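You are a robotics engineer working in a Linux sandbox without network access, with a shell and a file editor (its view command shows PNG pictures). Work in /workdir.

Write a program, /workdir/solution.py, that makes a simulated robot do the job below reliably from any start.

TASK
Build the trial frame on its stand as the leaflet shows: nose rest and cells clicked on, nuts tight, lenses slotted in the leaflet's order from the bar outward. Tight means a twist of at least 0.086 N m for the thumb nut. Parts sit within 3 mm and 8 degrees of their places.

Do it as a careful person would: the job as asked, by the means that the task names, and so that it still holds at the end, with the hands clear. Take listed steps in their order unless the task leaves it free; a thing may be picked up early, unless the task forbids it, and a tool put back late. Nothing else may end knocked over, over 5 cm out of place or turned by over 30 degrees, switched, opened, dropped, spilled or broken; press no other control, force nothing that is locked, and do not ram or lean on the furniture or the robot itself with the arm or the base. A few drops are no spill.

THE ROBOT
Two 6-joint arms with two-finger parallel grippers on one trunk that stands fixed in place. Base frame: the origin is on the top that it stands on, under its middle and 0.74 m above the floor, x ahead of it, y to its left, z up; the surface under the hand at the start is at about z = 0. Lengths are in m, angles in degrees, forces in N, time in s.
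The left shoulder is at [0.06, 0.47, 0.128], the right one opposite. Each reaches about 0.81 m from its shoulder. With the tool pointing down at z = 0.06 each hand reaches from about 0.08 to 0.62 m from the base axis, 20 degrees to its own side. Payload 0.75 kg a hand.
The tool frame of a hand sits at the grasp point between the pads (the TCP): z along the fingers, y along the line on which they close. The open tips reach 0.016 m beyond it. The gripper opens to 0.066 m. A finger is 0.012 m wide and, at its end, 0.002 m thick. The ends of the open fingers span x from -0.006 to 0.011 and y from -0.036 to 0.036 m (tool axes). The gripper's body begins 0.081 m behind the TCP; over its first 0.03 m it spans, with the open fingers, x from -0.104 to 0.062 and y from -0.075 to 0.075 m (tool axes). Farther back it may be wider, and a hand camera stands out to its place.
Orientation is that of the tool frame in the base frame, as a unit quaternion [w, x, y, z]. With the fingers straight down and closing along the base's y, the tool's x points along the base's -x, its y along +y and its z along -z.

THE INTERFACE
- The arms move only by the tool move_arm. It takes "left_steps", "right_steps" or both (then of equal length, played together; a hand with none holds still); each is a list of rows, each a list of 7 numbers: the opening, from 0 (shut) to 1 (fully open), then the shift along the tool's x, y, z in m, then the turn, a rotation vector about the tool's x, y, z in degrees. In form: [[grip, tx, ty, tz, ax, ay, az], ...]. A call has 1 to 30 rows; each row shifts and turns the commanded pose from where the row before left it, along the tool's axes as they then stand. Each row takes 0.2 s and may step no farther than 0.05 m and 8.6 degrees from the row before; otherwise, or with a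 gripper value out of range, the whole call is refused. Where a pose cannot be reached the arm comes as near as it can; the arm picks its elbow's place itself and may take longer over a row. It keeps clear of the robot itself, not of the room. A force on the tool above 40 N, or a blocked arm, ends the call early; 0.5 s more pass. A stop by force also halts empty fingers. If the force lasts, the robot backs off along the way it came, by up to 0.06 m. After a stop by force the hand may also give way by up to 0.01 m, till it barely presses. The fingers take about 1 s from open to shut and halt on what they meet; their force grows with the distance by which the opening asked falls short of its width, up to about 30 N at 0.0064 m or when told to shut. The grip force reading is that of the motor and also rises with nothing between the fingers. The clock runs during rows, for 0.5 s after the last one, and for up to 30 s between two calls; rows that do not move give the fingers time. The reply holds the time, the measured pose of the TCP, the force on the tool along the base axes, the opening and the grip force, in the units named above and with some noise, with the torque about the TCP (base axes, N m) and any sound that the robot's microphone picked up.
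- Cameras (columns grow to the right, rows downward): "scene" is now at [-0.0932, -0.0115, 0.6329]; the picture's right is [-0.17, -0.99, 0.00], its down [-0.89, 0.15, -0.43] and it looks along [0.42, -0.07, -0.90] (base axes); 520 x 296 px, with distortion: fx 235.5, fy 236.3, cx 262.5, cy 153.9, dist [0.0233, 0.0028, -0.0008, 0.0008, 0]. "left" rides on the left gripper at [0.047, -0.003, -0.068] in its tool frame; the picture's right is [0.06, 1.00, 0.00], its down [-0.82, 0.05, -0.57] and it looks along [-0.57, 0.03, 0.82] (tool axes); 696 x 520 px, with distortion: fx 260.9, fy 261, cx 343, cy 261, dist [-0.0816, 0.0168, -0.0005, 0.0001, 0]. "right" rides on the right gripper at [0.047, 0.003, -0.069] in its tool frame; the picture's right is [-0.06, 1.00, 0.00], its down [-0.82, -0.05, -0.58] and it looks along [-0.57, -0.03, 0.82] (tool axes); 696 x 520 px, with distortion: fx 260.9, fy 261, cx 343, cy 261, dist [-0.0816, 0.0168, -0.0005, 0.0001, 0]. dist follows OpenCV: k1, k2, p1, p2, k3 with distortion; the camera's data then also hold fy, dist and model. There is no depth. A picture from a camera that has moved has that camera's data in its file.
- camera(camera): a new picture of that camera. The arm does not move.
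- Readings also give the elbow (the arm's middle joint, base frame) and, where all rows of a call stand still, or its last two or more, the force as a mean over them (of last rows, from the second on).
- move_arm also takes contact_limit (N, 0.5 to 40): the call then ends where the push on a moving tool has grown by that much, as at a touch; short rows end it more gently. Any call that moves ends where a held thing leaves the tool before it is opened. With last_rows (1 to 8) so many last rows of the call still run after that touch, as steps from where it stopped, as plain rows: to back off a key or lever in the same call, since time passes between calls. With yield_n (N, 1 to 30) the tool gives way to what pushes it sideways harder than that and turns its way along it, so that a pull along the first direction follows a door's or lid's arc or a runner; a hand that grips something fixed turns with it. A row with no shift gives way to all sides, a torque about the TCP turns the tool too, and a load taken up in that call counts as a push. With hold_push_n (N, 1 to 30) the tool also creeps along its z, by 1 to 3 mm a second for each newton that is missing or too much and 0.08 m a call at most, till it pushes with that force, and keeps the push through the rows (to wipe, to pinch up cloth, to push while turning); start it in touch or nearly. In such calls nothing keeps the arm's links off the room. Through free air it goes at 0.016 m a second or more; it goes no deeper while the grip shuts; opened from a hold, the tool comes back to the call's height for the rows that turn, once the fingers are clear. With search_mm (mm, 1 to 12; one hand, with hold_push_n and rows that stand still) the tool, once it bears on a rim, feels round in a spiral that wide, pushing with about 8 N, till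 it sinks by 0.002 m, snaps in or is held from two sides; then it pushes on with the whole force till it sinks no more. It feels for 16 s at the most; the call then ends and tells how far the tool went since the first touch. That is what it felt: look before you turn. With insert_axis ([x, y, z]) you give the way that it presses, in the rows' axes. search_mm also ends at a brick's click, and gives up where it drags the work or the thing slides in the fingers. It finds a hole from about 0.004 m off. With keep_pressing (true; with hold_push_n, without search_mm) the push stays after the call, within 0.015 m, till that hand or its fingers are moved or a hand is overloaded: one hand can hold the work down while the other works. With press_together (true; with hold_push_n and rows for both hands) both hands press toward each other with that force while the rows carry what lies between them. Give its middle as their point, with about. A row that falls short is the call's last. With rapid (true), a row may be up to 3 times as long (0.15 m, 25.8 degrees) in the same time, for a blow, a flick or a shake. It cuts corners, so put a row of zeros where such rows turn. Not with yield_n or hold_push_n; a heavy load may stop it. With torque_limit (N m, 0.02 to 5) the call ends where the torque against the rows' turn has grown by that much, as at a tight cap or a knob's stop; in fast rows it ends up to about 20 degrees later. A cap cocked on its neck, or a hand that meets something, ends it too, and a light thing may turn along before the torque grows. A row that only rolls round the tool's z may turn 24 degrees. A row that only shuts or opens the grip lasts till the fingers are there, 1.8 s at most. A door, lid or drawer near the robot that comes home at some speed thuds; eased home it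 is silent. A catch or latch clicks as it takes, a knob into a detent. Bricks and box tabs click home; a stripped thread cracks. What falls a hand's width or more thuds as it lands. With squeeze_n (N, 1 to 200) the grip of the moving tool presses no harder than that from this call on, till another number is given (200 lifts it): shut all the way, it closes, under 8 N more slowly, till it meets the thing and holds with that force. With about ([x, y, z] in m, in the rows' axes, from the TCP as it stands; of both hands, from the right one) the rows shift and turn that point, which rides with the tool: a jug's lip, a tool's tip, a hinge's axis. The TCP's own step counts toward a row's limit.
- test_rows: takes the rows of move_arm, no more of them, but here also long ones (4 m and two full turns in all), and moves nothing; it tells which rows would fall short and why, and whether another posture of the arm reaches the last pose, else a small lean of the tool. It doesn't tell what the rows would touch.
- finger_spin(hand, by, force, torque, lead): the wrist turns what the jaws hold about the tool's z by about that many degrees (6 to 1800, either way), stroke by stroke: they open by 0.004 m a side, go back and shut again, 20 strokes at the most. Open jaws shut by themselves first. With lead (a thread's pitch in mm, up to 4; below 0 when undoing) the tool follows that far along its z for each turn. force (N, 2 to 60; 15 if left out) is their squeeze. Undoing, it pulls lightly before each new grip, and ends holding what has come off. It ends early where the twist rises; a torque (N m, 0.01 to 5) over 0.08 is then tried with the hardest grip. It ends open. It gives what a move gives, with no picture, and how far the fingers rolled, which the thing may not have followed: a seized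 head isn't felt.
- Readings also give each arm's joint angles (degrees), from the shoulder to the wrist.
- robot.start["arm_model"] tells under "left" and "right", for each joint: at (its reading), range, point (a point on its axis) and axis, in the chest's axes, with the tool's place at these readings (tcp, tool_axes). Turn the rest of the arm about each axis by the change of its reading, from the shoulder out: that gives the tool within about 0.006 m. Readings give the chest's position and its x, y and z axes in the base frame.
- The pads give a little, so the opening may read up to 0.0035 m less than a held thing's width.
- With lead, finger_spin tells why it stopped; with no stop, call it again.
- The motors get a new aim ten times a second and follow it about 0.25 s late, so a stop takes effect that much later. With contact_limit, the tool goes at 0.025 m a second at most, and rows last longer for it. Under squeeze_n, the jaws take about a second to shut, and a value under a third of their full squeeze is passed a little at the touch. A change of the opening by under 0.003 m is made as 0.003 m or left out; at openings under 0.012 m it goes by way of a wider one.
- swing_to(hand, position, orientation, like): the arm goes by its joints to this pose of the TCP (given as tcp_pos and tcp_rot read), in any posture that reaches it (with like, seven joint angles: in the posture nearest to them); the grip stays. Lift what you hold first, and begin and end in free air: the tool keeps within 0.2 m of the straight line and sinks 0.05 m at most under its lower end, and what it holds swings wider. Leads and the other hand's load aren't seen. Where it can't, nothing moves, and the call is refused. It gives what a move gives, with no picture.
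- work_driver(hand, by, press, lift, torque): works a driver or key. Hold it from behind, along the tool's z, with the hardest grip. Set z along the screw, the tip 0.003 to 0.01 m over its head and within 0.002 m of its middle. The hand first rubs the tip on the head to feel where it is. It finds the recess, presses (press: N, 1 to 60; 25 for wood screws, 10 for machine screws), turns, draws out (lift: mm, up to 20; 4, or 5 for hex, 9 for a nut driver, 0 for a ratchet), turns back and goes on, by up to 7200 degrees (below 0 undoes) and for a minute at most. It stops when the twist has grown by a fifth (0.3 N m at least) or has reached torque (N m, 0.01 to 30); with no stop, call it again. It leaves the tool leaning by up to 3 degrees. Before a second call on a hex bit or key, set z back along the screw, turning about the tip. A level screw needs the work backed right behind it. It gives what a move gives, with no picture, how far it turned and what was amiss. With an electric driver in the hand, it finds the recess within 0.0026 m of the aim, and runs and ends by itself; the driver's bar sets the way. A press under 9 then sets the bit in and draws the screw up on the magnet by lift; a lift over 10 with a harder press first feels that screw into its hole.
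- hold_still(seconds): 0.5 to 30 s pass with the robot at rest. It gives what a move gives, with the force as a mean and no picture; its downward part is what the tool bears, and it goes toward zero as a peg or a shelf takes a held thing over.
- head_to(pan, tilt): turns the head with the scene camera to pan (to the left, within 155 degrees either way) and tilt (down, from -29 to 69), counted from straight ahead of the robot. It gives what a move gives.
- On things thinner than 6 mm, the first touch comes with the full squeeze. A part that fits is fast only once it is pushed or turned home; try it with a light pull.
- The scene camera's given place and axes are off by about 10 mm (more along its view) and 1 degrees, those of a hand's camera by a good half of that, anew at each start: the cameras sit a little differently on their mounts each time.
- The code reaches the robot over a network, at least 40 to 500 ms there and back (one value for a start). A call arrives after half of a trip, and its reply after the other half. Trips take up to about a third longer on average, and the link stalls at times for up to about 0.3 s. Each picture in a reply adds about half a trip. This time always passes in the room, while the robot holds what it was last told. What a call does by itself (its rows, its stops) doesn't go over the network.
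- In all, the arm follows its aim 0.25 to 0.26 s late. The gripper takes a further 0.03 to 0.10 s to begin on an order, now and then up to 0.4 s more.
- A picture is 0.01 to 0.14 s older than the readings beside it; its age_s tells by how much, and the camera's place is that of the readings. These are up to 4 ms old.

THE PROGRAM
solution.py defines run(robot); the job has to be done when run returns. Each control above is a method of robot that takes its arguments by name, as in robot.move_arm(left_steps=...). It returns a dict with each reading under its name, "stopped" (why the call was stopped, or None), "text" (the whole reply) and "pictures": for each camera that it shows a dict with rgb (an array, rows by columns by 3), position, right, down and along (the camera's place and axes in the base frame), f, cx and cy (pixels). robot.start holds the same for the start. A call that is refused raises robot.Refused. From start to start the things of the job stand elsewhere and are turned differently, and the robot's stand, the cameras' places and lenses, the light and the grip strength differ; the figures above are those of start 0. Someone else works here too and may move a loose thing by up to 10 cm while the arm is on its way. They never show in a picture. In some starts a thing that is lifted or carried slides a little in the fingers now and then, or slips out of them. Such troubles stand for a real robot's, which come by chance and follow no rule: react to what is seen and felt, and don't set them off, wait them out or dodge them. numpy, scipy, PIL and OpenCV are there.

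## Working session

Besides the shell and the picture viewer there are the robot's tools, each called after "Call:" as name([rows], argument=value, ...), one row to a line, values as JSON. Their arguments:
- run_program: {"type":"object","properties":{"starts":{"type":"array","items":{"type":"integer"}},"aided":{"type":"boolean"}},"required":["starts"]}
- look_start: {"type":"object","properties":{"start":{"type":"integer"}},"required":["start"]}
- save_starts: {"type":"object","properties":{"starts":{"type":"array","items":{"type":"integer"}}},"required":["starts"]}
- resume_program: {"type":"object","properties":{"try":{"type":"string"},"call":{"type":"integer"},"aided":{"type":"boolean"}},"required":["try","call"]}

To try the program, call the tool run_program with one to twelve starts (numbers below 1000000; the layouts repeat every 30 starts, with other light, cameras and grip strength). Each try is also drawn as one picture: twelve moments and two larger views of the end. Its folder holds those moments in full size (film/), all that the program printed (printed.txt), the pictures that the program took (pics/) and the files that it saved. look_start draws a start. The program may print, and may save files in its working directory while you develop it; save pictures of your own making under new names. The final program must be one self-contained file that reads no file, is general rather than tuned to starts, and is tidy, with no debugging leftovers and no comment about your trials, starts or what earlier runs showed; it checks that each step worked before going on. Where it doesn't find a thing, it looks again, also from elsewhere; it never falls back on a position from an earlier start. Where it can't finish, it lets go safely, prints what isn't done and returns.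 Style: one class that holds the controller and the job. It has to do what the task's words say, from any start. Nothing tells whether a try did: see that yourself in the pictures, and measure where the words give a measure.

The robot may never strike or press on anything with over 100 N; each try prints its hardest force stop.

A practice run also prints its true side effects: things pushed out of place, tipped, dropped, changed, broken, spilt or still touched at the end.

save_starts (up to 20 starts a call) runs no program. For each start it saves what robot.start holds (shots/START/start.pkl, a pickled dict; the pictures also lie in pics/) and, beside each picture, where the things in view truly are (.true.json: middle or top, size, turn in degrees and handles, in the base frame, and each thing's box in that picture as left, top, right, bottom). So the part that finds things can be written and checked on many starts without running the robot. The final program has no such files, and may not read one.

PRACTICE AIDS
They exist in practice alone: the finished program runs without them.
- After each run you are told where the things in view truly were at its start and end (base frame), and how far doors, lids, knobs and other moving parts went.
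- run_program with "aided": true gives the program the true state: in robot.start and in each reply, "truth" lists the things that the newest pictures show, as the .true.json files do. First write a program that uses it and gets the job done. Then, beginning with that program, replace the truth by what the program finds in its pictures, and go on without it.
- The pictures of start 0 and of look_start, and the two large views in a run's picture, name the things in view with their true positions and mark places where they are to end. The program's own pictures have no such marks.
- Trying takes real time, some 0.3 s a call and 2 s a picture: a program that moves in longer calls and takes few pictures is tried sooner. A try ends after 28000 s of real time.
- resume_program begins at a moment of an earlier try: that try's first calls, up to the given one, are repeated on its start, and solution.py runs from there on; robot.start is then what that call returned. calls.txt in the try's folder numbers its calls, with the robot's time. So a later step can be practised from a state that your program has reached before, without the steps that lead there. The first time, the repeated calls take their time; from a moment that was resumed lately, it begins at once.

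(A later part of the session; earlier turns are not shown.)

```bash
cd /workdir && cat src/k_hands.py
```

```text
    # -- Handling the parts ----------------------------------------------------------------------

    def hover(self, arm, tool):
        """Travel to straight above a pose, with the hand and its load over the top of things."""
        height = max(30, CEILING - 10 - carry(tool, self.extent(arm))[:, 2].min())
        self.travel(arm, self.posture(arm, lifted(tool, height)))

    def glide(self, arm, tool, pace=12.0):
        self.follow(arm, self.line_to(arm, tool), pace)

    def back_off(self, arm, direction, distance):
        """Move away from something, first along the fingers if they are empty, whatever the commanded pose is."""
        first = self.place_of(arm) @ pose((0, 0, 0 if arm.load else -10))
        last = pose((distance if arm.load else distance - 10) * direction) @ first
        self.move(arm, self.line_to(arm, first, last), 10, learn=False)

    def see(self, arm, thing, *others):
        """Look at a part or a plate that has to show, and to be where it was; so has the hand's load."""
        def middle(node):
            return inv(self.place_of(arm)) @ self.place_of(node) @ pose(node.shape.middle)

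        before = {node: middle(node) for node in (thing, arm.load) if node}
        view = self.look(arm, thing, *others)
        for node, was in before.items():
            # The fingers' opening vouches for a lens, which is seen edge on, and for a part that shows poorly.
            felt = node is arm.load and (node.kind == 'lens' or node.reviews) and abs(arm.opening - arm.bite) < 0.7
            if not felt and not {node, *self.riders(node)} & set(view.seen):
                node.examined = False
                raise Setback(f'the {node.name} does not show')
            shift, turn = np.linalg.norm(np.split(gap(middle(node), was), 2), axis=1)
            if shift > 12 or (turn > 12 and node.kind != 'nut'):
                raise Setback(f'the {node.name} has moved')
        return view

    def approach(self, arm, target, along, keys, things, tolerance, aside=np.zeros(3), start=16):
        """Bring the tool exactly to a pose from a little way off, looking on the way. The target gives that pose."""
        def before(distance, share=0):
            return pose(share * aside - distance * along) @ target()

        for attempt in range(4):
            trim = arm.trim if attempt else np.zeros(6)
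            away = gap(target(), self.place_of(arm))[:3] @ along
            self.follow(arm, self.line_to(arm, before(max(start, away - 12), 1), before(start, 1)), 10)
            arm.trim = trim
            for distance in range(start - 6, 15, -6):
                self.check(arm, self.inch(arm, before(distance, 1), keys.mean(0), along))
            if attempt == 0:
                self.see(arm, *things)
            for distance, share in (12, 0.3), (8.5, 0), (5.5, 0), (2.5, 0), (0, 0):
                self.check(arm, self.inch(arm, before(distance, share), keys.mean(0), along))
            if arm.load and attempt < 2:
                self.see(arm, *things)
            if np.linalg.norm(self.aside(arm, target(), keys, along), axis=1).max() < tolerance + 0.25 * attempt:
                return
        raise Setback(f'the {arm.name} hand does not come into line')

    def lower(self, arm, tool, key, depth, up=EZ):
        """Go on down to some depth below a pose, or till the hand bears on something or a clip snaps.

        Gives how high above the pose the key point of the tool stays.
        """
        def height(place):
            return (carry(place, key) - carry(tool, key)) @ up

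        asked, here = height(links(arm.name, arm.wanted, arm.errors)[-1]), height(self.place_of(arm))
        free, self.touched = arm.force, True
        while here > 0.4 - depth and asked > here - 9 and 'snap' not in self.heard:
            asked -= np.clip(here + depth, 0.8, 3)
            stopped = self.inch(arm, pose(asked * up) @ tool, key, -up)
            last, here = here, height(self.place_of(arm))
            self.note('lower', float(asked), float(here), arm.force, FrameBuilder.aside(self, arm, tool, key[None], up)[0])
            if stopped or ((arm.force - free) @ up > 6 and last - here < 0.8):
                break
        return here

    def press(self, arm, key, most, travel):
        """Press straight down ever harder, till a clip snaps or the hand has sunk by some way or slides aside."""
        start, lead = carry(self.place_of(arm), key), yielding(arm.name, arm.q, key, -EZ)
        rest = arm.q + drag(arm.q, np.sign(lead) * (0, 1, 1, 0, 0, 0)) + arm.bias[1]
        for push in range(4, 70, 4):
            shift = carry(self.place_of(arm), key) - start
            self.note('press', shift, float(arm.force[2]))
            if ('snap' in self.heard or not arm.sure or arm.force[2] > most
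                    or shift[2] < -travel or np.linalg.norm(shift[:2]) > 2.5):
                break
            self.send(arm, [rest + push * lead])

    def take_hold(self, arm, thing, grasp):
        """Shut the fingers on a part, which they turn and centre between them."""
        self.set_grip(arm, 0)
        if not max(0.8, grasp.width - 4.5) < arm.opening < grasp.width + 1.5:
            raise Setback(f'the {thing.name} is not between the fingers as it should be')
        local, pinch = inv(self.place_of(arm)) @ self.place_of(thing), carry(grasp.tool, BITE)
        axis = local[:3, :3] @ grasp.tool[:3, 1]
        turned = rot(unit(np.cross(axis, EY)) * angle_between(axis, EY)) @ local[:3, :3]
        local = pose(carry(local, pinch) * (1, 0, 1), turned) @ pose(-pinch)
        self.put(thing, arm, self.place_of(arm) @ local, 'held')
        self.loosen(thing, (1, 0.4, 1, 1, 3, 1.5))
        arm.load, arm.bite = thing, arm.opening
        thing.width, thing.examined, thing.reviews = grasp.width, True, 0
        for rider in self.riders(thing):
            rider.examined = False

    def let_go(self, arm, opening):
        self.relax(arm)
        arm.load = None
        self.set_grip(arm, opening)
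        self.back_off(arm, EZ, 35)

    def pick(self, arm, thing, grasp, turn, opening):
        def target():
            return self.place_of(thing) @ grasp.tool

        self.lay(thing, self.place_of(thing) @ turn)
        thing.failed.append((arm, grasp))
        arm.grip = opening / 66
        self.hover(arm, target())
        self.see(arm, thing)
        points = self.obstacles(thing, target()[:3, 3])
        narrow = [z for z in range(16, 60, 6) if self.clearance(points, lifted(target(), z), opening, opening) < 4]
        self.approach(arm, lambda: lifted(target(), 2), -EZ, BITE[None], [thing], 1.2, start=max([4, *narrow]) + 12)
        thing.examined = False
        # Where the fingertips have to come close to the top that the part lies on, they feel for that top.
        spare = self.headroom(target(), opening)
        if self.lower(arm, target(), BITE, 3 if spare < 1 else 0) > 3:
            raise Setback(f'the fingers do not get down beside the {thing.name}')
        self.relax(arm)
        plate, foot = thing.parent, self.place_of(arm)
        self.take_hold(arm, thing, grasp)
        self.back_off(arm, EZ, 25)
        view = self.see(arm, thing)
        if plate and plate not in view.seen and self.tipped(view, plate):
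            self.glide(arm, foot, 4)
            self.lay(thing, self.place_of(thing))
            self.let_go(arm, opening)
            thing.examined = False
            raise Setback(f'the {thing.name} sticks to the {plate.name}')
        thing.failed.pop()

    def hand_over(self, thing, grasp, place):
        giver = thing.parent
        taker = self.other(giver)

        def target():
            return self.place_of(thing) @ grasp.tool

        self.travel(giver, joints_for(giver.name, place @ inv(thing.local), giver.errors))
        self.loosen(thing, CARRIED)
        self.see(giver, thing)
        taker.grip = min(66, grasp.width + 12) / 66
        self.travel(taker, joints_for(taker.name, target() @ pose((0, 0, -STAND_OFF)), taker.errors), beside=True)
        width = thing.width
        try:
            self.see(taker, thing)
            self.glide(taker, target() @ pose((0, 0, -40)))
            self.see(taker, thing)
            self.approach(taker, target, target()[:3, 2], BITE[None], [thing], 1.2)
            self.take_hold(taker, thing, grasp)
        except Setback:
            thing.failed.append((taker, grasp))
            self.set_grip(taker, grasp.width + 12)
            self.back_off(taker, -self.place_of(taker)[:3, 2], STAND_OFF / 2)
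            raise
        giver.load = None
        self.set_grip(giver, width + 10)
        self.back_off(giver, -self.place_of(giver)[:3, 2], STAND_OFF)
        self.see(taker, thing)

    def lay_down(self, arm, thing, place):
        """Put a part down on the bench, to take it anew."""
        def target():
            return place @ inv(thing.local)

        self.hover(arm, target())
        self.loosen(thing, CARRIED)
        self.see(arm, thing)
        self.glide(arm, lifted(target(), 9))
        self.lower(arm, target(), BITE, 4)
        self.lay(thing, place)
        self.let_go(arm, thing.width + 12)
        thing.examined = thing in self.look(arm, thing).seen

    def set_aside(self, arm):
        """Put down on a bare spot, by feel, what a hand holds in a way that is not known or of no use."""
        thing = arm.load
        self.over_bare_spot(arm)
        tool = lifted(self.place_of(arm), 19 - self.place_of(arm)[2, 3])
        self.glide(arm, lifted(tool, min(2 * thing.shape.radius, CEILING - 30)))
        self.lower(arm, tool, BITE, 0)
        self.lose(thing)
        self.let_go(arm, thing.width + 20)

    # -- Fitting the parts -----------------------------------------------------------------------

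    def see_seat(self, arm, thing):
        """Look at the place where a part goes. The bar is free to roll a little in its pockets."""
        bar = self.parts[0]
        if thing is bar:
            self.see(arm, self.stand)
            return
        self.loosen(bar, (0.1, 0.2, 0, 1.5, 0, 0))
        view = self.see(arm, self.stand, thing.base, bar, thing)
        sound = self.seated(bar) if bar in view.seen else self.fit(view, bar).count < 200
        if self.touched and not sound:
            bar.examined = self.touched = False
            raise Setback('the bar is not as it was')

    def rises(self, thing, place=None):
        """How high each of the spots on top of a part stands above where it belongs."""
        tops, place = SEATS[thing.kind].tops, self.place_of(thing) if place is None else place
        return (carry(inv(self.goal_of(thing)) @ place, tops) - tops)[:, 2]

    def height_of(self, thing):
        """How high a part stands on its seat: a nut by the turns that it has left, any other by its looks."""
        return thing.run * NUT_LEAD if thing.kind == 'nut' else self.rises(thing).max()

    def seated(self, thing, place=None):
        """Whether a part is down on its seat. A bar that has rolled in its pockets stands a little higher."""
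        place = self.place_of(thing) if place is None else place
        shift, turn = self.misfit(thing, place)
        spare = 0.2 * abs(rotvec(inv(self.goal_of(thing)) @ place)[0]) if thing.kind == 'bar' else 0
        return np.linalg.norm(shift) < 2.6 + spare and turn < 7 and self.rises(thing, place).max() < 2.4 + spare

    def expect_seated(self, thing, height):
        self.put(thing, thing.base, self.goal_of(thing) @ pose(height * EZ), 'placed')
        self.loosen(thing, SEATS[thing.kind].play)

    def insert(self, arm, thing, offset, opening):
        """Bring the part in the hand onto its seat, or to an offset from that, and let it go."""
        seat, beside = SEATS[thing.kind], DITHER[thing.misses % len(DITHER)]
        entry, (_, back, up) = seat.entry - offset[2, 3], self.goal_of(thing)[:3, :3].T
        hemmed_in = any(part.base is thing.base and part.state == 'placed' and part.goal[1, 3] < thing.goal[1, 3]
                        for part in self.parts)
        behind = back * (0 if hemmed_in else seat.behind)

        def target(height=0.0):
            return self.goal_of(thing) @ pose((*beside, height)) @ offset @ inv(thing.local)

        self.hover(arm, pose(behind) @ target(entry))
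        self.loosen(thing, CARRIED)
        self.see_seat(arm, thing)
        keys = carry(thing.local, seat.keys)
        self.approach(arm, lambda: target(entry + 1.5), -up, keys, [self.stand, thing.base], 0.8, behind)
        height = self.lower(arm, target(), keys.mean(0), 0 if offset[2, 3] else 3, up)
        if thing.kind == 'nut':
            self.feel_for_stud(arm, thing, target, height)
        elif height > seat.catch and 'snap' not in self.heard:
            thing.misses += 1
            raise Setback(f'the {thing.name} does not go in')
        over_seat = np.linalg.norm(carry(inv(thing.local), BITE)[:2]) < 5
        if thing.kind in CLIPS and over_seat and angle_between(self.place_of(arm)[:3, 2], -EZ) < 20:
            self.press(arm, carry(thing.local, (0, 0, 0)), 24, 3.5)
        thing.done = thing.kind in CLIPS and 'snap' in self.heard
        thing.fitted, thing.run, thing.pushes = True, NUT_RUN, 0
        self.expect_seated(thing, 0 if thing.done else seat.left)
        self.let_go(arm, opening)
        self.check_fit(arm, thing)

    def feel_for_stud(self, arm, nut, target, height):
        """If a nut has not sunk as far as it should, try it a little aside, till it sinks.

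        It is never drawn back up: once its thread has caught, the whole frame would come along.
        """
        key, axes, first = nut.local[:3, 3], self.goal_of(nut)[:3, :3], height
        for beside in PROBES if abs(first - SEATS['nut'].left) > 1.9 else ():
            shift = pose(axes[:, :2] @ beside)
            self.relax(arm)
            for lift in 2, 2.5, 1:
                self.check(arm, self.inch(arm, shift @ target(first + lift), key, -axes[:, 2]))
            if self.lower(arm, shift @ target(first - 4), key, 1, axes[:, 2]) < 1.8:
                break

    def check_fit(self, arm, thing):
        """See how a part sits once the hand has left it; where that is not plain, it is left to be examined."""
        shows = thing in self.look(arm, thing.base, thing).seen
        self.note('sits', shows, *self.misfit(thing, self.place_of(thing)), self.rises(thing))
        if thing.kind in FASTENED:
            thing.examined = thing.done or (shows and self.in_seat(thing, self.place_of(thing)))
        else:
            thing.done = thing.done or (shows and self.seated(thing))
            thing.examined = thing.done and (thing.kind != 'side arm' or thing.pushes > 0)

    def come_down_on(self, thing, spot, key, opening, turns, upright=1, stop=3):
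        """Bring a point of an empty hand to just above a spot of a part that is on its seat."""
        arm, local = self.stance(thing, spot, key, opening, turns, upright)

        def target(height=0.0):
            return self.goal_of(thing) @ pose((height + self.height_of(thing)) * EZ) @ local

        arm.grip = opening / 66
        self.hover(arm, target())
        self.see_seat(arm, thing)
        self.approach(arm, lambda: target(stop), -EZ, key[None], [self.stand, thing.base, thing], 0.8)
        return arm, target()

    def push_home(self, thing):
        """Press a part down with the shut fingers, each time a little harder."""
        rises = self.rises(thing)
        arm, tool = self.come_down_on(thing, SEATS[thing.kind].tops[rises.argmax()], TIP, 0, ANY_WAY)
        rise = self.height_of(thing)
        rise += self.lower(arm, tool, TIP, rise + 3.5)
        thing.pushes += 1
        thing.done = abs(rise) < 2.4 and np.sum(rises > 2.4) < 2
        if thing.kind in CLIPS:
            self.press(arm, TIP, 29 + 4 * thing.pushes, rise + 3)
            thing.done = 'snap' in self.heard or (thing.done and thing.pushes > 3)
        self.expect_seated(thing, 0 if thing.done else np.clip(rise, 0, 8))
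        self.relax(arm)
        self.back_off(arm, EZ, 35)
        self.check_fit(arm, thing)

    def reseat(self, bar):
        """Put an end of the bar that has ridden up on its pocket back in, without lifting the other end."""
        spot = np.array([-52, 52])[self.rises(bar).argmax()], 0, -4
        arm, tool = self.come_down_on(bar, spot, BITE, 32, [(0, 0, 0), (180, 0, 0)], stop=0)
        along = self.misfit(bar, self.place_of(bar))[0][0] * self.goal_of(bar)[:3, 0]
        tool, rise = pose(-along) @ tool, self.height_of(bar)
        bar.pushes += 1
        for opening in 20, 12, 5:
            self.set_grip(arm, opening)
        for lift in 1, 1:
            self.check(arm, self.inch(arm, lifted(tool, lift), BITE, -EZ))
        self.lower(arm, tool, BITE, rise + 1)
        self.expect_seated(bar, 0)
        self.let_go(arm, 24)
        self.check_fit(arm, bar)
        for rider in self.riders(bar):
            rider.examined = rider.examined and rider.kind != 'side arm'

    def right_side_arm(self, thing):
        """Set right a side arm that has its nut on. If it is out of its fork, the nut is undone some turns first."""
        if self.misfit(thing, self.place_of(thing))[1] < 5:
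            self.push_home(thing)
        elif thing.nut.run < 900:
            thing.examined = False
            self.spin(thing.nut, -1200, NUT_WIDTH - 5)
        else:
            self.swing_back(thing)

    def swing_back(self, thing):
        """Tip up a side arm that has swung round its stud, and bring it back over the wall of its fork."""
        swung, pinch = inv(self.goal_of(thing)) @ self.place_of(thing), (0, 55, 5.5)
        (pitch, _, angle), spot = rotvec(swung), carry(swung, pinch) - self.height_of(thing) * EZ
        arm, tool = self.come_down_on(thing, spot, BITE, 26, [(angle - 90, 0, 0), (angle + 90, 0, 0)], stop=0)
        self.set_grip(arm, 5)
        stages = [(1, tip) for tip in np.linspace(pitch, 13, 8)[1:]]
        stages += [(share, 13) for share in (0.99, 0.7, 0.4, 0.1, 0)] + [(0, tip) for tip in (10, 7, 4, 2)]
        for share, tip in stages:
            at = carry(self.goal_of(thing) @ turn_z(share * angle) @ pose(turn=tip * EX), pinch)
            axes = rot((share - 1) * angle * EZ) @ tool[:3, :3]
            self.check(arm, self.inch(arm, pose(at, axes) @ pose(-BITE), BITE, EZ * (share == 1)))
        self.expect_seated(thing, 0)
        self.let_go(arm, 22)
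        thing.examined, thing.impasses = False, thing.impasses + 1

    def straighten(self, cell, slots):
        """Stand the tabs of two lenses in a cell upright, by closing the fingers loosely on them from both sides."""
        spot = 0, np.mean([SLOTS[slot] for slot in slots]), -3.7
        arm, _ = self.come_down_on(cell, spot, TIP, 54, ALONG, stop=0)
        for opening in 42, 30, 21, 15.5, 30, 41:
            self.set_grip(arm, opening)
        self.back_off(arm, EZ, 35)

    def raise_tab(self, lens):
        """Push the tab of a lens that has rolled far over most of the way back up, with one finger at its corner."""
        def spot(roll, beside, below):
            return carry(lens.goal @ turn_y(roll), (6.7 * side, 0, 40.6)) + ((beside - 33) * side, -2.2, -below)

        side = np.sign(lens.roll)
        start = spot(lens.roll, 2.5, 3)
        arm, tool = self.come_down_on(lens.base, start, TIP, 66, STEEP, stop=0)
        for roll in lens.roll, *np.linspace(lens.roll, 15 * side, 9):
            shift = self.goal_of(lens.base)[:3, :3] @ (spot(roll, -1, 4.5) - start)
            self.check(arm, self.inch(arm, pose(shift) @ tool, TIP, EZ))
        lens.roll = ASKEW
        self.back_off(arm, EZ, 35)

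    def surround(self, nut, key):
        """Bring the open fingers down around a nut; gives the arm, its pose and how far it can roll back and forth.

        A push along the bar would lever the bar's other end out of its pocket. So the fingers close
        across the bar, a little inward of the nut, and the strokes are short.
        """
        def clear(angle):
            q = arm.q - SIDE[arm.name] * angle * np.eye(6)[5]
            return abs(q[5]) < 160 and self.hand_gap(arm, q, NUT_WIDTH + 10) > 0

        arm, tool = self.come_down_on(nut, (-0.5 * np.sign(nut.goal[0, 3]), 0, 5.5), key, NUT_WIDTH + 10, ACROSS, 4)
        self.lower(arm, tool, key, 0)
        arm.way = np.zeros(6)
        self.keep_station(arm, tool)
        back, forth = (max([0, *itertools.takewhile(clear, range(5 * way, 40 * way, 5 * way))], key=abs)
                       for way in (-1, 1))
        if forth - back < 25:
            raise Setback(f'there is no room to turn the {nut.name}')
        return arm, tool, back, forth

    def keep_station(self, arm, tool):
        """Lean the joints' aims against the way that a rolling hand has crept from its pose."""
        self.note('station', carry(self.place_of(arm), 16 * EZ) - carry(tool, 16 * EZ))
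        q = self.posture(arm, tool)
        arm.way = np.clip(0.8 * arm.way + 0.5 * (q - arm.q), -0.5, 0.5)
        self.send(arm, [np.r_[(q + drag(q, arm.way) + arm.offset)[:5], arm.aim[5]]])

    def leave_nut(self, arm, nut):
        self.set_grip(arm, NUT_WIDTH + 10)
        self.expect_seated(nut, self.height_of(nut))
        self.back_off(arm, EZ, 25)
        self.check_fit(arm, nut)

    def spin(self, nut, angle, grip):
        """Run a nut down its stud by an angle, or back up, stroke by stroke."""
        arm, tool, back, forth = self.surround(nut, np.array([0.3, 0, 16]))
        count = math.ceil(abs(angle) / (forth - back))
        stroke, nut.done = angle // count, False
        self.roll(arm, (NUT_WIDTH + 10, back if angle > 0 else forth))
        for k in range(count):
            self.keep_station(arm, lifted(tool, -k * stroke * NUT_LEAD))
            nut.run -= stroke
            self.roll(arm, (grip, stroke), (grip, 0), (NUT_WIDTH + 8, -stroke))
        self.leave_nut(arm, nut)

    def tighten(self, nut):
        """Turn a nut on in small steps with the hardest grip, till the wrist feels that it is tight."""
        arm, tool, back, forth = self.surround(nut, np.array([1.7, 0, 16]))
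        back, twists = max(back, -30), [0.0] * 8
        count = (min(forth, 30) - back) // 3
        for k in range(4 * count):
            if k % count == 0:
                self.roll(arm, (NUT_WIDTH + 10, -3 * count if k else back))
                self.keep_station(arm, tool)
            self.roll(arm, (0, 3))
            if not NUT_WIDTH - 4 < arm.opening < NUT_WIDTH + 2:
                nut.examined = False
                raise Setback(f'the {nut.name} is not between the fingers')
            twists.append(-arm.torque @ links(arm.name, arm.q)[-1][:3, 2] - WRIST_FRICTION)
            nut.done = np.mean(twists[-3:]) > 1.4 * TIGHT or np.mean(twists[-8:]) > TIGHT
            if nut.done:
                break
        self.note('twists', len(twists) - 8, ' '.join(f'{t * 100:.0f}' for t in twists[8:]), arm.force)
        self.leave_nut(arm, nut)
```

```bash
cd /workdir && cat src/l_job.py src/m_run.py
```

```text
    # -- The job ---------------------------------------------------------------------------------

    def add_parts(self):
        """The parts in the leaflet's order, each with the thing that it goes on and its pose there."""
        sides = (-1, 'left'), (1, 'right')
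        bar = self.add_thing('bar', 'bar', self.stand, pose((0, -30, 76)))
        self.add_thing('nose rest', 'nose rest', bar, pose())
        cells = {side: self.add_thing(word + ' cell', 'cell', bar, pose((32 * side, 0, 0))) for side, word in sides}
        arms = {side: self.add_thing(word + ' side arm', 'side arm', bar, pose((70 * side, 0, 0)))
                for side, word in sides}
        for side, word in sides:
            arms[side].nut = self.add_thing(word + ' nut', 'nut', bar, pose((70 * side, 0, 3)))
        for slot, side in itertools.product(range(3), cells):
            name = LENS_ORDER[side][slot] + ' lens'
            self.add_thing(name, name, cells[side], pose((0, SLOTS[slot], -36.3)))
        return self.things[len(self.plates):]

    def recover(self):
        """After a setback: let go of what is not held properly, and get the hands up and free."""
        for arm in self.arms:
            if arm.load and arm.opening < arm.bite - min(3, arm.bite / 2):
                self.lose(arm.load)
            if arm.load is None and 66 * arm.grip < arm.opening - 0.5:
                self.set_grip(arm, arm.opening + 8)
            path = self.rise(arm, arm.q)
            if len(path) > 1:
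                self.move(arm, path, 12, learn=False)

    def attempt(self, step, *arguments):
        """Do a step, and after a setback get the hands free again; tells whether the step went through."""
        self.heard = ''
        try:
            step(*arguments)
        except Setback as setback:
            self.trouble = str(setback)
            self.note('SETBACK', setback)
            self.recover()
            return False
        return True

    def review_load(self, arm):
        """Have another look at a part that did not show in the hand, against the bare bench."""
        thing = arm.load
        thing.reviews += 1
        self.over_bare_spot(arm)
        thing.examined = thing.reviews < 4 and thing in self.look(arm).seen
        if not thing.examined:
            self.set_aside(arm)

    def make_way(self, thing):
        """There is no way to a part's place: put it down anew, look again, or take a loose neighbour away."""
        def apart(part):
            hull = carry(inv(self.place_of(part)) @ self.place_of(thing), thing.shape.hull)
            return -depth_in(part.shape, hull, 40).max()

        thing.examined, thing.impasses = False, thing.impasses + 1
        if thing.state == 'held':
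            self.set_aside(thing.parent)
        elif thing.impasses > 1:
            loose = [part for part in self.parts if part is not thing and part.state == 'loose' and part.kind != 'lens']
            for part in sorted((part for part in loose if apart(part) < 40), key=apart):
                if not part.examined:
                    self.examine(part)
                if part.state == 'loose' and (ways := self.ways_to_pick(part)):
                    min(ways.values(), key=lambda way: way[0])[1]()
                    break

    def advance(self, thing):
        """Do the next thing that a part needs."""
        holder = next((arm for arm in self.arms if arm.load and arm.load is not thing), None)
        if not all(plate.examined for plate in self.plates):
            self.survey()
        elif holder and (thing.examined or thing.state != 'placed'):
            self.set_aside(holder)
        elif thing.state == 'unseen':
            self.find(thing)
        elif thing.state == 'held' and not thing.examined:
            self.review_load(thing.parent)
        elif not thing.examined:
            self.examine(thing)
        elif thing.state != 'placed':
            (self.plan(thing) or functools.partial(self.make_way, thing))()
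        elif thing.kind == 'nut' and thing.run > 30:
            self.spin(thing, min(thing.run, 1100), NUT_WIDTH - 2.5)
        elif thing.kind == 'nut':
            self.tighten(thing)
        elif thing.kind == 'bar' and thing.pushes < 5:
            self.reseat(thing)
        elif self.captive(thing, self.place_of(thing)):
            self.right_side_arm(thing)
        elif thing.kind == 'lens' or thing.pushes > (5 if self.seated(thing) else 1):
            self.lay(thing, self.place_of(thing))
        else:
            self.push_home(thing)

    def undone(self):
        return [part for part in self.parts if not (part.done and part.examined)]

    def work(self):
        """Go on with the first part that is not done; tells whether all got done within a fair number of steps."""
        while self.undone():
            thing = self.undone()[0]
            thing.steps += 1
            if thing.steps + 3 * thing.impasses > MOST_STEPS:
                return False
            self.attempt(self.advance, thing)
        return True

    def check_frame(self):
        """Look over the finished frame from several sides; a part that does not show in its seat is to be examined."""
        views = self.look_around(carry(self.place_of(self.stand), (0, -25, 60)), 170, 3)
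        for part in self.parts:
            fit = views and self.seat_fit(views, part)
            part.examined = bool(fit) and merit(fit) > FAINT and self.seated(part, fit.place)
            part.roll = rotvec(inv(self.goal_of(part)) @ fit.place)[1] if part.examined else ASKEW
            self.note('final', part.name, part.examined, float(merit(fit)), fit.count, *self.misfit(part, fit.place), float(rotvec(inv(self.goal_of(part)) @ fit.place)[1]))

    def askew(self, least=ASKEW):
        return [part for part in self.parts if part.kind == 'lens' and abs(part.roll) >= least]

    def finish(self):
        """Stand the lenses' tabs upright and check the frame, till all is well or that has been tried four times."""
        for _ in range(4):
            for lens in self.askew(OVER):
                self.attempt(self.raise_tab, lens) or self.attempt(self.raise_tab, lens)
            for cell, slots in itertools.product(self.parts[2:4], ((0, 1), (1, 2))):
                if any(lens.base is cell for lens in self.askew()):
                    self.attempt(self.straighten, cell, slots) or self.attempt(self.straighten, cell, slots)
            self.attempt(self.check_frame)
            if not self.undone() and not self.askew() or not self.work():
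                return

    def build(self):
        """The whole job. Whatever comes of it, the hands end empty and clear, and what is not done is told."""
        if any(self.attempt(self.get_bearings) for _ in range(3)) and self.work():
            self.finish()
        for arm in self.arms:
            for _ in range(2):
                if arm.load:
                    self.attempt(self.set_aside, arm)
        for arm in self.arms:
            self.attempt(self.park, arm)
        if self.undone():
            print('Not done:', ', '.join(part.name for part in self.undone()) + '. Last trouble:', self.trouble)


def run(robot):
    FrameBuilder(robot).build()
```

```bash
cd /workdir && cat my/un.py my/q75.py; cat my/q77.py; sed -n 1,140p src/e_things.py
```

```text
# rebuilding a filter state from the pictures of an unlogged try
import sys; sys.path.insert(0,'/workdir')
from dev import *
import glob,json
FrameBuilder.note=lambda s,*a:None
def upic(run,s,k,hand=None):
    f=glob.glob(f'{folder(run,s)}/pics/{k:03d}_{hand or "*"}.png')[0]; p=json.load(open(f[:-3]+'json')); p['rgb']=cv2.imread(f)[...,::-1]; return f.split('_')[-1][:-4],p
def begin(run,s):
    R=fake(s%30); R.start=dict(R.start); R.start['pictures']=dict(R.start['pictures']); B=FrameBuilder(R)
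    for a in B.arms:
        p=upic(run,s,0,a.name)[1]; a.white=grey_level(p['rgb']); a.opening=65.9
        a.q=joints_for(a.name,camera_reading(p)@inv(a.mount)); B.calibrate(a,p); a.q=PARKED.copy()
    return B
def show(B,run,s,k,opening=65.9,plates=True):
    h,p=upic(run,s,k); a=B.arms[h=='right']; B.other(a).q=PARKED.copy(); a.opening=opening
    B.set_joints(a,joints_for(h,camera_reading(p)@inv(a.mount))); v=B.snap(a,p); v.rgb=p['rgb']
    v.seen=B.track_plates(v) if plates else []; return v
def numbers(run,s): return sorted(int(f.split('/')[-1].split('_')[0]) for f in glob.glob(f'{folder(run,s)}/pics/*.png') if '/000_' not in f)
from un import *
B=begin(40,300)
for k in numbers(40,300)[:10]: show(B,40,300,k)
for p in B.parts[:7]: B.expect_seated(p,0); p.done=True
for k in (637,639,641,643): v=show(B,40,300,k)
nut=B.parts[7]; v=show(B,40,300,645,40); a=v.arm
f=B.sweep_for([v],nut,np.array([350.,220]),np.array([420.,290])); B.lay(nut,f.place); B.track(v,nut); print(merit(f),B.place_of(nut)[:3,3])
v=show(B,40,300,656,14.8)
best=max((B.fit(v,nut,20,pose(carry(B.place_of(a),BITE+(dx,0,dz))-8.5*EZ),(2,1,2,1,1,1)) for dx in(-3,0,3) for dz in(-3,0,3)),key=merit)
B.put(nut,a,best.prior,'held'); a.load=nut; B.loosen(nut,(2,0.4,2,1,3,1.5)); print(B.track(v,nut),merit(best),twist(nut.local))
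pickle.dump((nut.local,),open('/workdir/my/nl.pkl','wb'))
ims=[draw(v.rgb,v,[(nut.shape,B.place_of(nut))],4,crop=12,flip=False)]
for k in 658,660,666:
    if k==658: B.loosen(nut,CARRIED)
    v=show(B,40,300,k,14.8); near=B.fit(v,nut); far=B.fit(v,nut,20,spread=LEEWAY['held'])
    T=B.place_of(a); print(k,'near',round(merit(near),2),near.count,carry(inv(T)@near.place,nut.shape.middle).round(1),'far',round(merit(far),2),far.count,carry(inv(T)@far.place,nut.shape.middle).round(1))
    ims+=[draw(v.rgb,v,[(nut.shape,f.place)],4,crop=12,flip=False) for f in (near,far)]
    print(B.track(v,nut),B.track(v,B.parts[0]),carry(nut.local,nut.shape.middle).round(1),twist(inv(B.goal_of(nut))@B.place_of(nut)).round(1))
tile(ims,out='/workdir/my/a.png')
import pickle,numpy as np,itertools
np.set_printoptions(precision=2,suppress=True,linewidth=200)
R=[r for f in (25,30,35,37) for r in pickle.load(open(f'n{f}.pkl','rb'))]
print(len(R))
for key in 'old','d40','d70':
    near=np.array([r[key][0][0] for r in R]); far=np.array([r[key][1][0] for r in R]); d=np.array([np.linalg.norm(r[key][1][1]-r['prior']) for r in R])
    print(key,'near pct',np.percentile(near,(1,5,10,25,50)),'far',np.percentile(far,(1,5,10,25,50)),'far-near>.08:',np.sum(far-near>.08),'far moves>2:',np.sum(d>2))
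for r in R:
    if r['where'][-2:]==['pick','see']: continue
    if any(r[k][1][0]-r[k][0][0]>0.06 for k in('old','d40','d70')) or r['old'][0][0]<0.25:
        print(r['run'],r['s'],r['shot'],r['where'][-2],' | '.join(f"{r[k][0][0]:.2f} {r[k][1][0]:.2f} {(r[k][1][1]-r['prior']).round(1)}" for k in('old','d40','d70')))


# ---------------------------------------------------------------------------
# The job, as the leaflet shows it.
# ---------------------------------------------------------------------------

SHAPES = {'stand': make_shape(stand_solids()), 'parts board': make_shape(parts_board_solids()),
          'lens board': make_shape(lens_board_solids()), 'bar': make_shape(bar_solids()),
          'nose rest': make_shape(nose_rest_solids()), 'cell': make_shape(cell_solids()),
          'side arm': make_shape(side_arm_solids()), 'nut': make_shape(nut_solids())}
# Material and half size of the three flat things that the parts stand on.
PLATES = {'stand': ('teal', (91.7, 79.7)), 'parts board': ('wood', (99.8, 99.8)),
          'lens board': ('wood', (99.8, 99.8))}
# Lenses from the bar outward, for the cells on the left and on the right as seen from the front.
LENS_ORDER = {-1: ('red', 'yellow', 'green'), 1: ('black', 'blue', 'white')}
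SLOTS = -12.4, -19.4, -26.4
SHAPES.update({colour + ' lens': make_shape(lens_solids(colour)) for side in LENS_ORDER.values() for colour in side})
# Where the parts are kept: the board and the poses on it.
HOMES = {'bar': ('lens board', [pose((0, 62, 32))]), 'nose rest': ('parts board', [pose((66, -72, 54.3))]),
         'cell': ('parts board', [pose((55, 12, 70)), pose((55, 78, 70))]),
         'side arm': ('parts board', [pose((-42, -65, 43)), pose((-80, -65, 43))]),
         'nut': ('parts board', [pose((2, -75, PLATE_TOP)), pose((2, -35, PLATE_TOP))])}
HOMES['lens'] = 'lens board', [pose((x, y, 27.3)) for x in (-62, 0, 62) for y in (-8, -68)]
# The directions of each kind of part that can point up when it lies loose.
RESTS = {'bar': [EZ, EY], 'nut': [EZ, -EZ, EY], 'lens': [EY, (0.95, 0, -0.31), (-0.95, 0, -0.31)],
         'nose rest': [(0, -0.94, -0.35), (0, 0.9, 0.44), (-0.99, 0, -0.11), (0.99, 0, -0.11)],
         'cell': [EY, (0, 0.85, -0.53), (0, -0.96, 0.28), EZ, (0.91, 0.05, -0.4), (-0.91, 0.05, -0.4)],
         'side arm': [(0, 0.21, 0.98), EX, -EX, -EZ]}
# Those of them in which it is safe to lay the part down for a new grip.
STEADY = {'bar': RESTS['bar'], 'nut': RESTS['nut'], 'lens': [], 'nose rest': RESTS['nose rest'],
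          'cell': RESTS['cell'][:3], 'side arm': RESTS['side arm'][:3]}
# Where each kind of part may be pinched: the middle between the fingers, the closing axis, the width and a cost.
PINCHES = {
    'bar': [((x, 0, -4), EY, 9.8, abs(x) / 2) for x in (0, -15, 15, -30, 30, -52, 52)]
           + [((x, 0, -5.9), EZ, 11.8, 15) for x in (-32, 32)],
    'nose rest': [((x, 0, -1.5), EY, 16.7, abs(x)) for x in (0, -2.5, 2.5)]
                 + [((0, y, 1), EX, 11.8, 5 + abs(y)) for y in (0, -3, 3)] + [((0, 0, 9.5), EX, 10.3, 15)]
                 + [((x, 13, -34), EY, 13.3, 8) for x in (-6, 6)]
                 + [((0, 7.65, -19), EY, 3.3, 12), ((0, 7.65, -19), EX, 5.8, 12), ((0, 13, -38.5), EX, 21.5, 20)],
    'cell': [((0, 0, -1.5), EY, 16.7, 0), ((0, 0, -1), EX, 15.6, 10), ((0, -20, -56), EX, 16.4, 25)]
            + [((0, y, -37), EX, 46.4, 0) for y in (-9, -22)]
            + [((x, -18.5, -39), EY, 25.6, 10) for x in (-20, 20)]
            + [(rot((0, a, 0)) @ (0, -5.5, -19.7) - 35.7 * EZ, rot((0, a, 0)) @ EZ, 7.2, 30)
               for a in (-138, -42, 42, 138)],
    'side arm': [((0, y, 5.5), EX, 8.8, abs(y - 55) / 3) for y in (35, 55, 90)]
                + [((0, y, 4.9), EZ, 9.4, abs(y - 60) / 3) for y in (35, 60, 88)],
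    'nut': [((0, 0, 8.5), EX, 15.6, 0), ((0, 0, 8.5), EY, 15.6, 2), ((0, 0, 5), EX, 15.6, 5), ((0, 0, 6), EZ, 12, 20)],
    'lens': [((0, 0, 38), EY, 2.7, 0), ((0, 0, 26), EY, 2.7, 10), ((0, 0, -13), EY, 2.7, 20)]
            + [((x, 0, 0), EY, 2.7, 25) for x in (-16, 16)] + [((0, y, 0), EX, 37.7, 10) for y in (-3, 3)]}
# The point of the tool that goes to a pinch's middle, and the middle of the shut fingers' end.
BITE, TIP = np.array([3.2, 0, 12]), np.array([3.4, 0, 16])


def seat_of(entry, keys, tops, play, behind=0, drops=(0,), catch=4.5, left=0, stray=3.3, heed=(1, 1, 1)):
    """How a kind of part goes in.

    entry: the height at which it meets its seat; keys: its points that have to be in line by then;
    tops: where it can be pressed; play: how it may lie once it is in; behind: how far behind the seat
    it comes down at first; drops: how high above it it may be let go; catch: how high it may stay when
    lowered; left: how high it stays till it is fastened; stray: how far aside it can be set right
    on the spot; heed: how much its turn about each axis counts.
    """
    return SimpleNamespace(entry=entry, keys=np.array(keys, float), tops=np.array(tops, float), play=play,
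                           behind=behind, drops=drops, catch=catch, left=left, stray=stray, heed=heed)


SEATS = {
    'bar': seat_of(10, [(-70, 0, -12), (70, 0, -12)], [(-55, 0, 0), (55, 0, 0)], (0.6, 0.4, 0.3, 1, 0.2, 0.3),
                   catch=3.5, stray=7, heed=(0.4, 1, 1)),
    'nose rest': seat_of(11, [(-6, 0, -11), (6, 0, -11)], [(0, 0, 11.8)], (1, 0.4, 0.4, 1, 1, 1), 6, left=1),
    'cell': seat_of(11, [(-8, 0, -11), (8, 0, -11)], [(0, 0, 4)], (1, 0.4, 0.4, 1, 1, 1), -7, left=1),
    'side arm': seat_of(11, [(0, 0, 0), (0, 80, 0)], [(0, 28, 9.6)], (0.6, 0.6, 0.3, 0.4, 1, 0.6)),
    'nut': seat_of(10, [(0, 0, 0)], [(0, 0, 12)], (0.4, 0.4, 1.5, 2, 2, 0.1), left=4.2, heed=(1, 1, 0)),
    'lens': seat_of(19, [(-17, 0, 0), (17, 0, 0)], [(0, 0, 40.6)], (0.8, 0.6, 0.4, 1.5, 3, 1.5), -7,
                    drops=range(2, 11), catch=1.6, heed=(1, 0, 1))}
# How a side arm may miss its seat: with its eye on top of the stud, or swung out of its fork.
ASTRAY = {'side arm': [pose(11 * EZ, -8 * EX)] + [turn_z(angle) for angle in range(-40, 41, 10) if angle]}
CLIPS = 'nose rest', 'cell'
FASTENED = *CLIPS, 'nut'
MOST_STEPS = 30
# Where a part is aimed beside its seat, after it has not gone in so many times.
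DITHER = [(0, 0), (0, 0), (1.3, 0), (-1.3, 0), (0, 0.9), (0, -0.9)]
# How a hand may be turned over the frame (heading, slant, cost): any way, or closing across the bar or along it.
ANY_WAY = [(heading, 0, 0) for heading in range(0, 360, 20)]
ACROSS = [(heading, 0, 30 * abs(math.sin(heading * RAD))) for heading in range(0, 360, 15)]
ALONG = [(heading, slant, 0) for heading in (-90, 90) for slant in (0, 8, 16, 24)]
STEEP = [(heading, slant, 0) for heading in (-90, 90) for slant in (16, 22, 30, 38)]
# The rolls from which a lens's tab is askew, and from which it is too far over to be closed on from both sides.
ASKEW, OVER = 12, 28
# Where a nut that stays on top of its stud is tried next.
PROBES = [(0, 2.2), (0, -2.2), (1.8, 0), (-1.8, 0), (0, 0)]
# A nut's width, its way down for each degree, and the degrees that it turns freely before it nears the side arm.
NUT_WIDTH, NUT_LEAD, NUT_RUN = 15.6, 0.7 / 360, 2110
# The twist that makes a nut tight, and what the wrist's own friction adds to its reading.
TIGHT, WRIST_FRICTION = 0.086, 0.024
# The leaflet is a card that leans back from its lower edge; all else on the bench is lower than the ceiling.
LEAFLET_LEAN, LEAFLET_HALF, LEAFLET_HEIGHT = 27, 214, 300
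LEAFLET_DRAWINGS = [(153, 38), (25, 42), (-128, 42)] + [(y, z) for y in (153, 52, -50, -151) for z in (124, 212)]
CEILING = 118
# Where the hands pass a part, how far from it the taking hand starts, and the least cost of changing the hold.
MEETING, STAND_OFF, PASSING = (230, 0, 180), 90, 70
# The merit from which a part counts as seen, in the open and among the others on the frame.
PLAIN, FAINT = 0.3, 0.2
# How far a part is looked for around its pose, and how it may shift in the fingers on the way.
LEEWAY = {'loose': (6, 6, 1.5, 4, 4, 10), 'held': (4, 1, 4, 3, 15, 3), 'placed': (2, 2, 3, 3, 3, 3),
          'slotted': (4, 0.2, 1, 0.4, 15, 0.3), 'edge on': (0.7, 0.3, 3, 1, 2, 1)}
LYING = {'loose': (1.5, 1.5, 0.7, 2, 2, 3), 'slotted': (1, 0.2, 0.4, 0.4, 3, 0.2)}
CARRIED, UNSURE = (0.4, 0.1, 0.8, 0.3, 1.5, 0.3), (3, 3, 2, 7, 7, 8)
# Some parts turn less than that: these shares of the leeway count for their turns.
STAUNCH = {('nut', 'held'): (0.1, 0.1, 0.1), ('nut', 'loose'): (0.15, 0.15, 1), ('nut', 'unseen'): (0.15, 0.15, 1),
           ('side arm', 'held'): (0.3, 0.15, 0.3), ('lens', 'held'): (0.6, 1, 0.4)}


def leaflet_pose(view):
    """The pose of the leaflet's lower edge, found by its dark drawings on light paper; None if not in view."""
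    around = [(-15, 0), (15, 0), (0, -6), (-45, 6), (45, 6), (0, -28)]
    spots = carry(turn_y(LEAFLET_LEAN), [(0, y + dy, z + dz) for y, z in LEAFLET_DRAWINGS for dy, dz in around])
    feet = level_grid(np.arange(340, 640, 5.0), np.arange(-220, 320, 5.0), 0).reshape(-1, 1, 3)
    light, found = np.log(cv2.GaussianBlur(view.grey, (0, 0), 1.5) + 10), []
    for yaw in range(-30, 31, 2):
        pixels = pixels_of(view, feet + spots @ rot((0, 0, yaw)).T)
        level, clear = (sample(image, pixels).reshape(len(feet), -1, 6) for image in (light, view.clear))
        contrast = np.minimum(level[..., 3:].min(2) - level[..., :3].max(2), level[..., 3:].min(2) - level.max(2) + 0.4)
        score = np.mean(ramp(contrast, 0, 0.35) * clear.min(2), 1)
        found.append((score.max(), yaw, score.argmax()))
    score, yaw, k = max(found)
    return turn_z(yaw, feet[k, 0]) if score > 0.35 else None


@functools.cache
def grasps_of(model, kind):
    """The ways to hold a kind of part: poses of the tool in its frame, at every slant about each closing axis."""
    grasps = []
    for (middle, axis, width, cost), slant, flip in itertools.product(PINCHES[kind], range(0, 360, 15), (1, -1)):
        y, z = flip * axis, rot(slant * axis) @ (EX if axis[1] else EY)
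        tool = pose(middle, np.c_[np.cross(y, z), y, z]) @ pose(-BITE)
        if hand_clearance(carry(inv(tool), SHAPES[model].cloud), width + 1.4, width + 8) > 0.2:
            # The eye of a side arm is better held toward the camera than behind the fingers.
            blind = kind == 'side arm' and inv(tool)[0, 3] < -15
            grasps.append(Node(tool=tool, width=width, cost=cost + 40 * blind))
```

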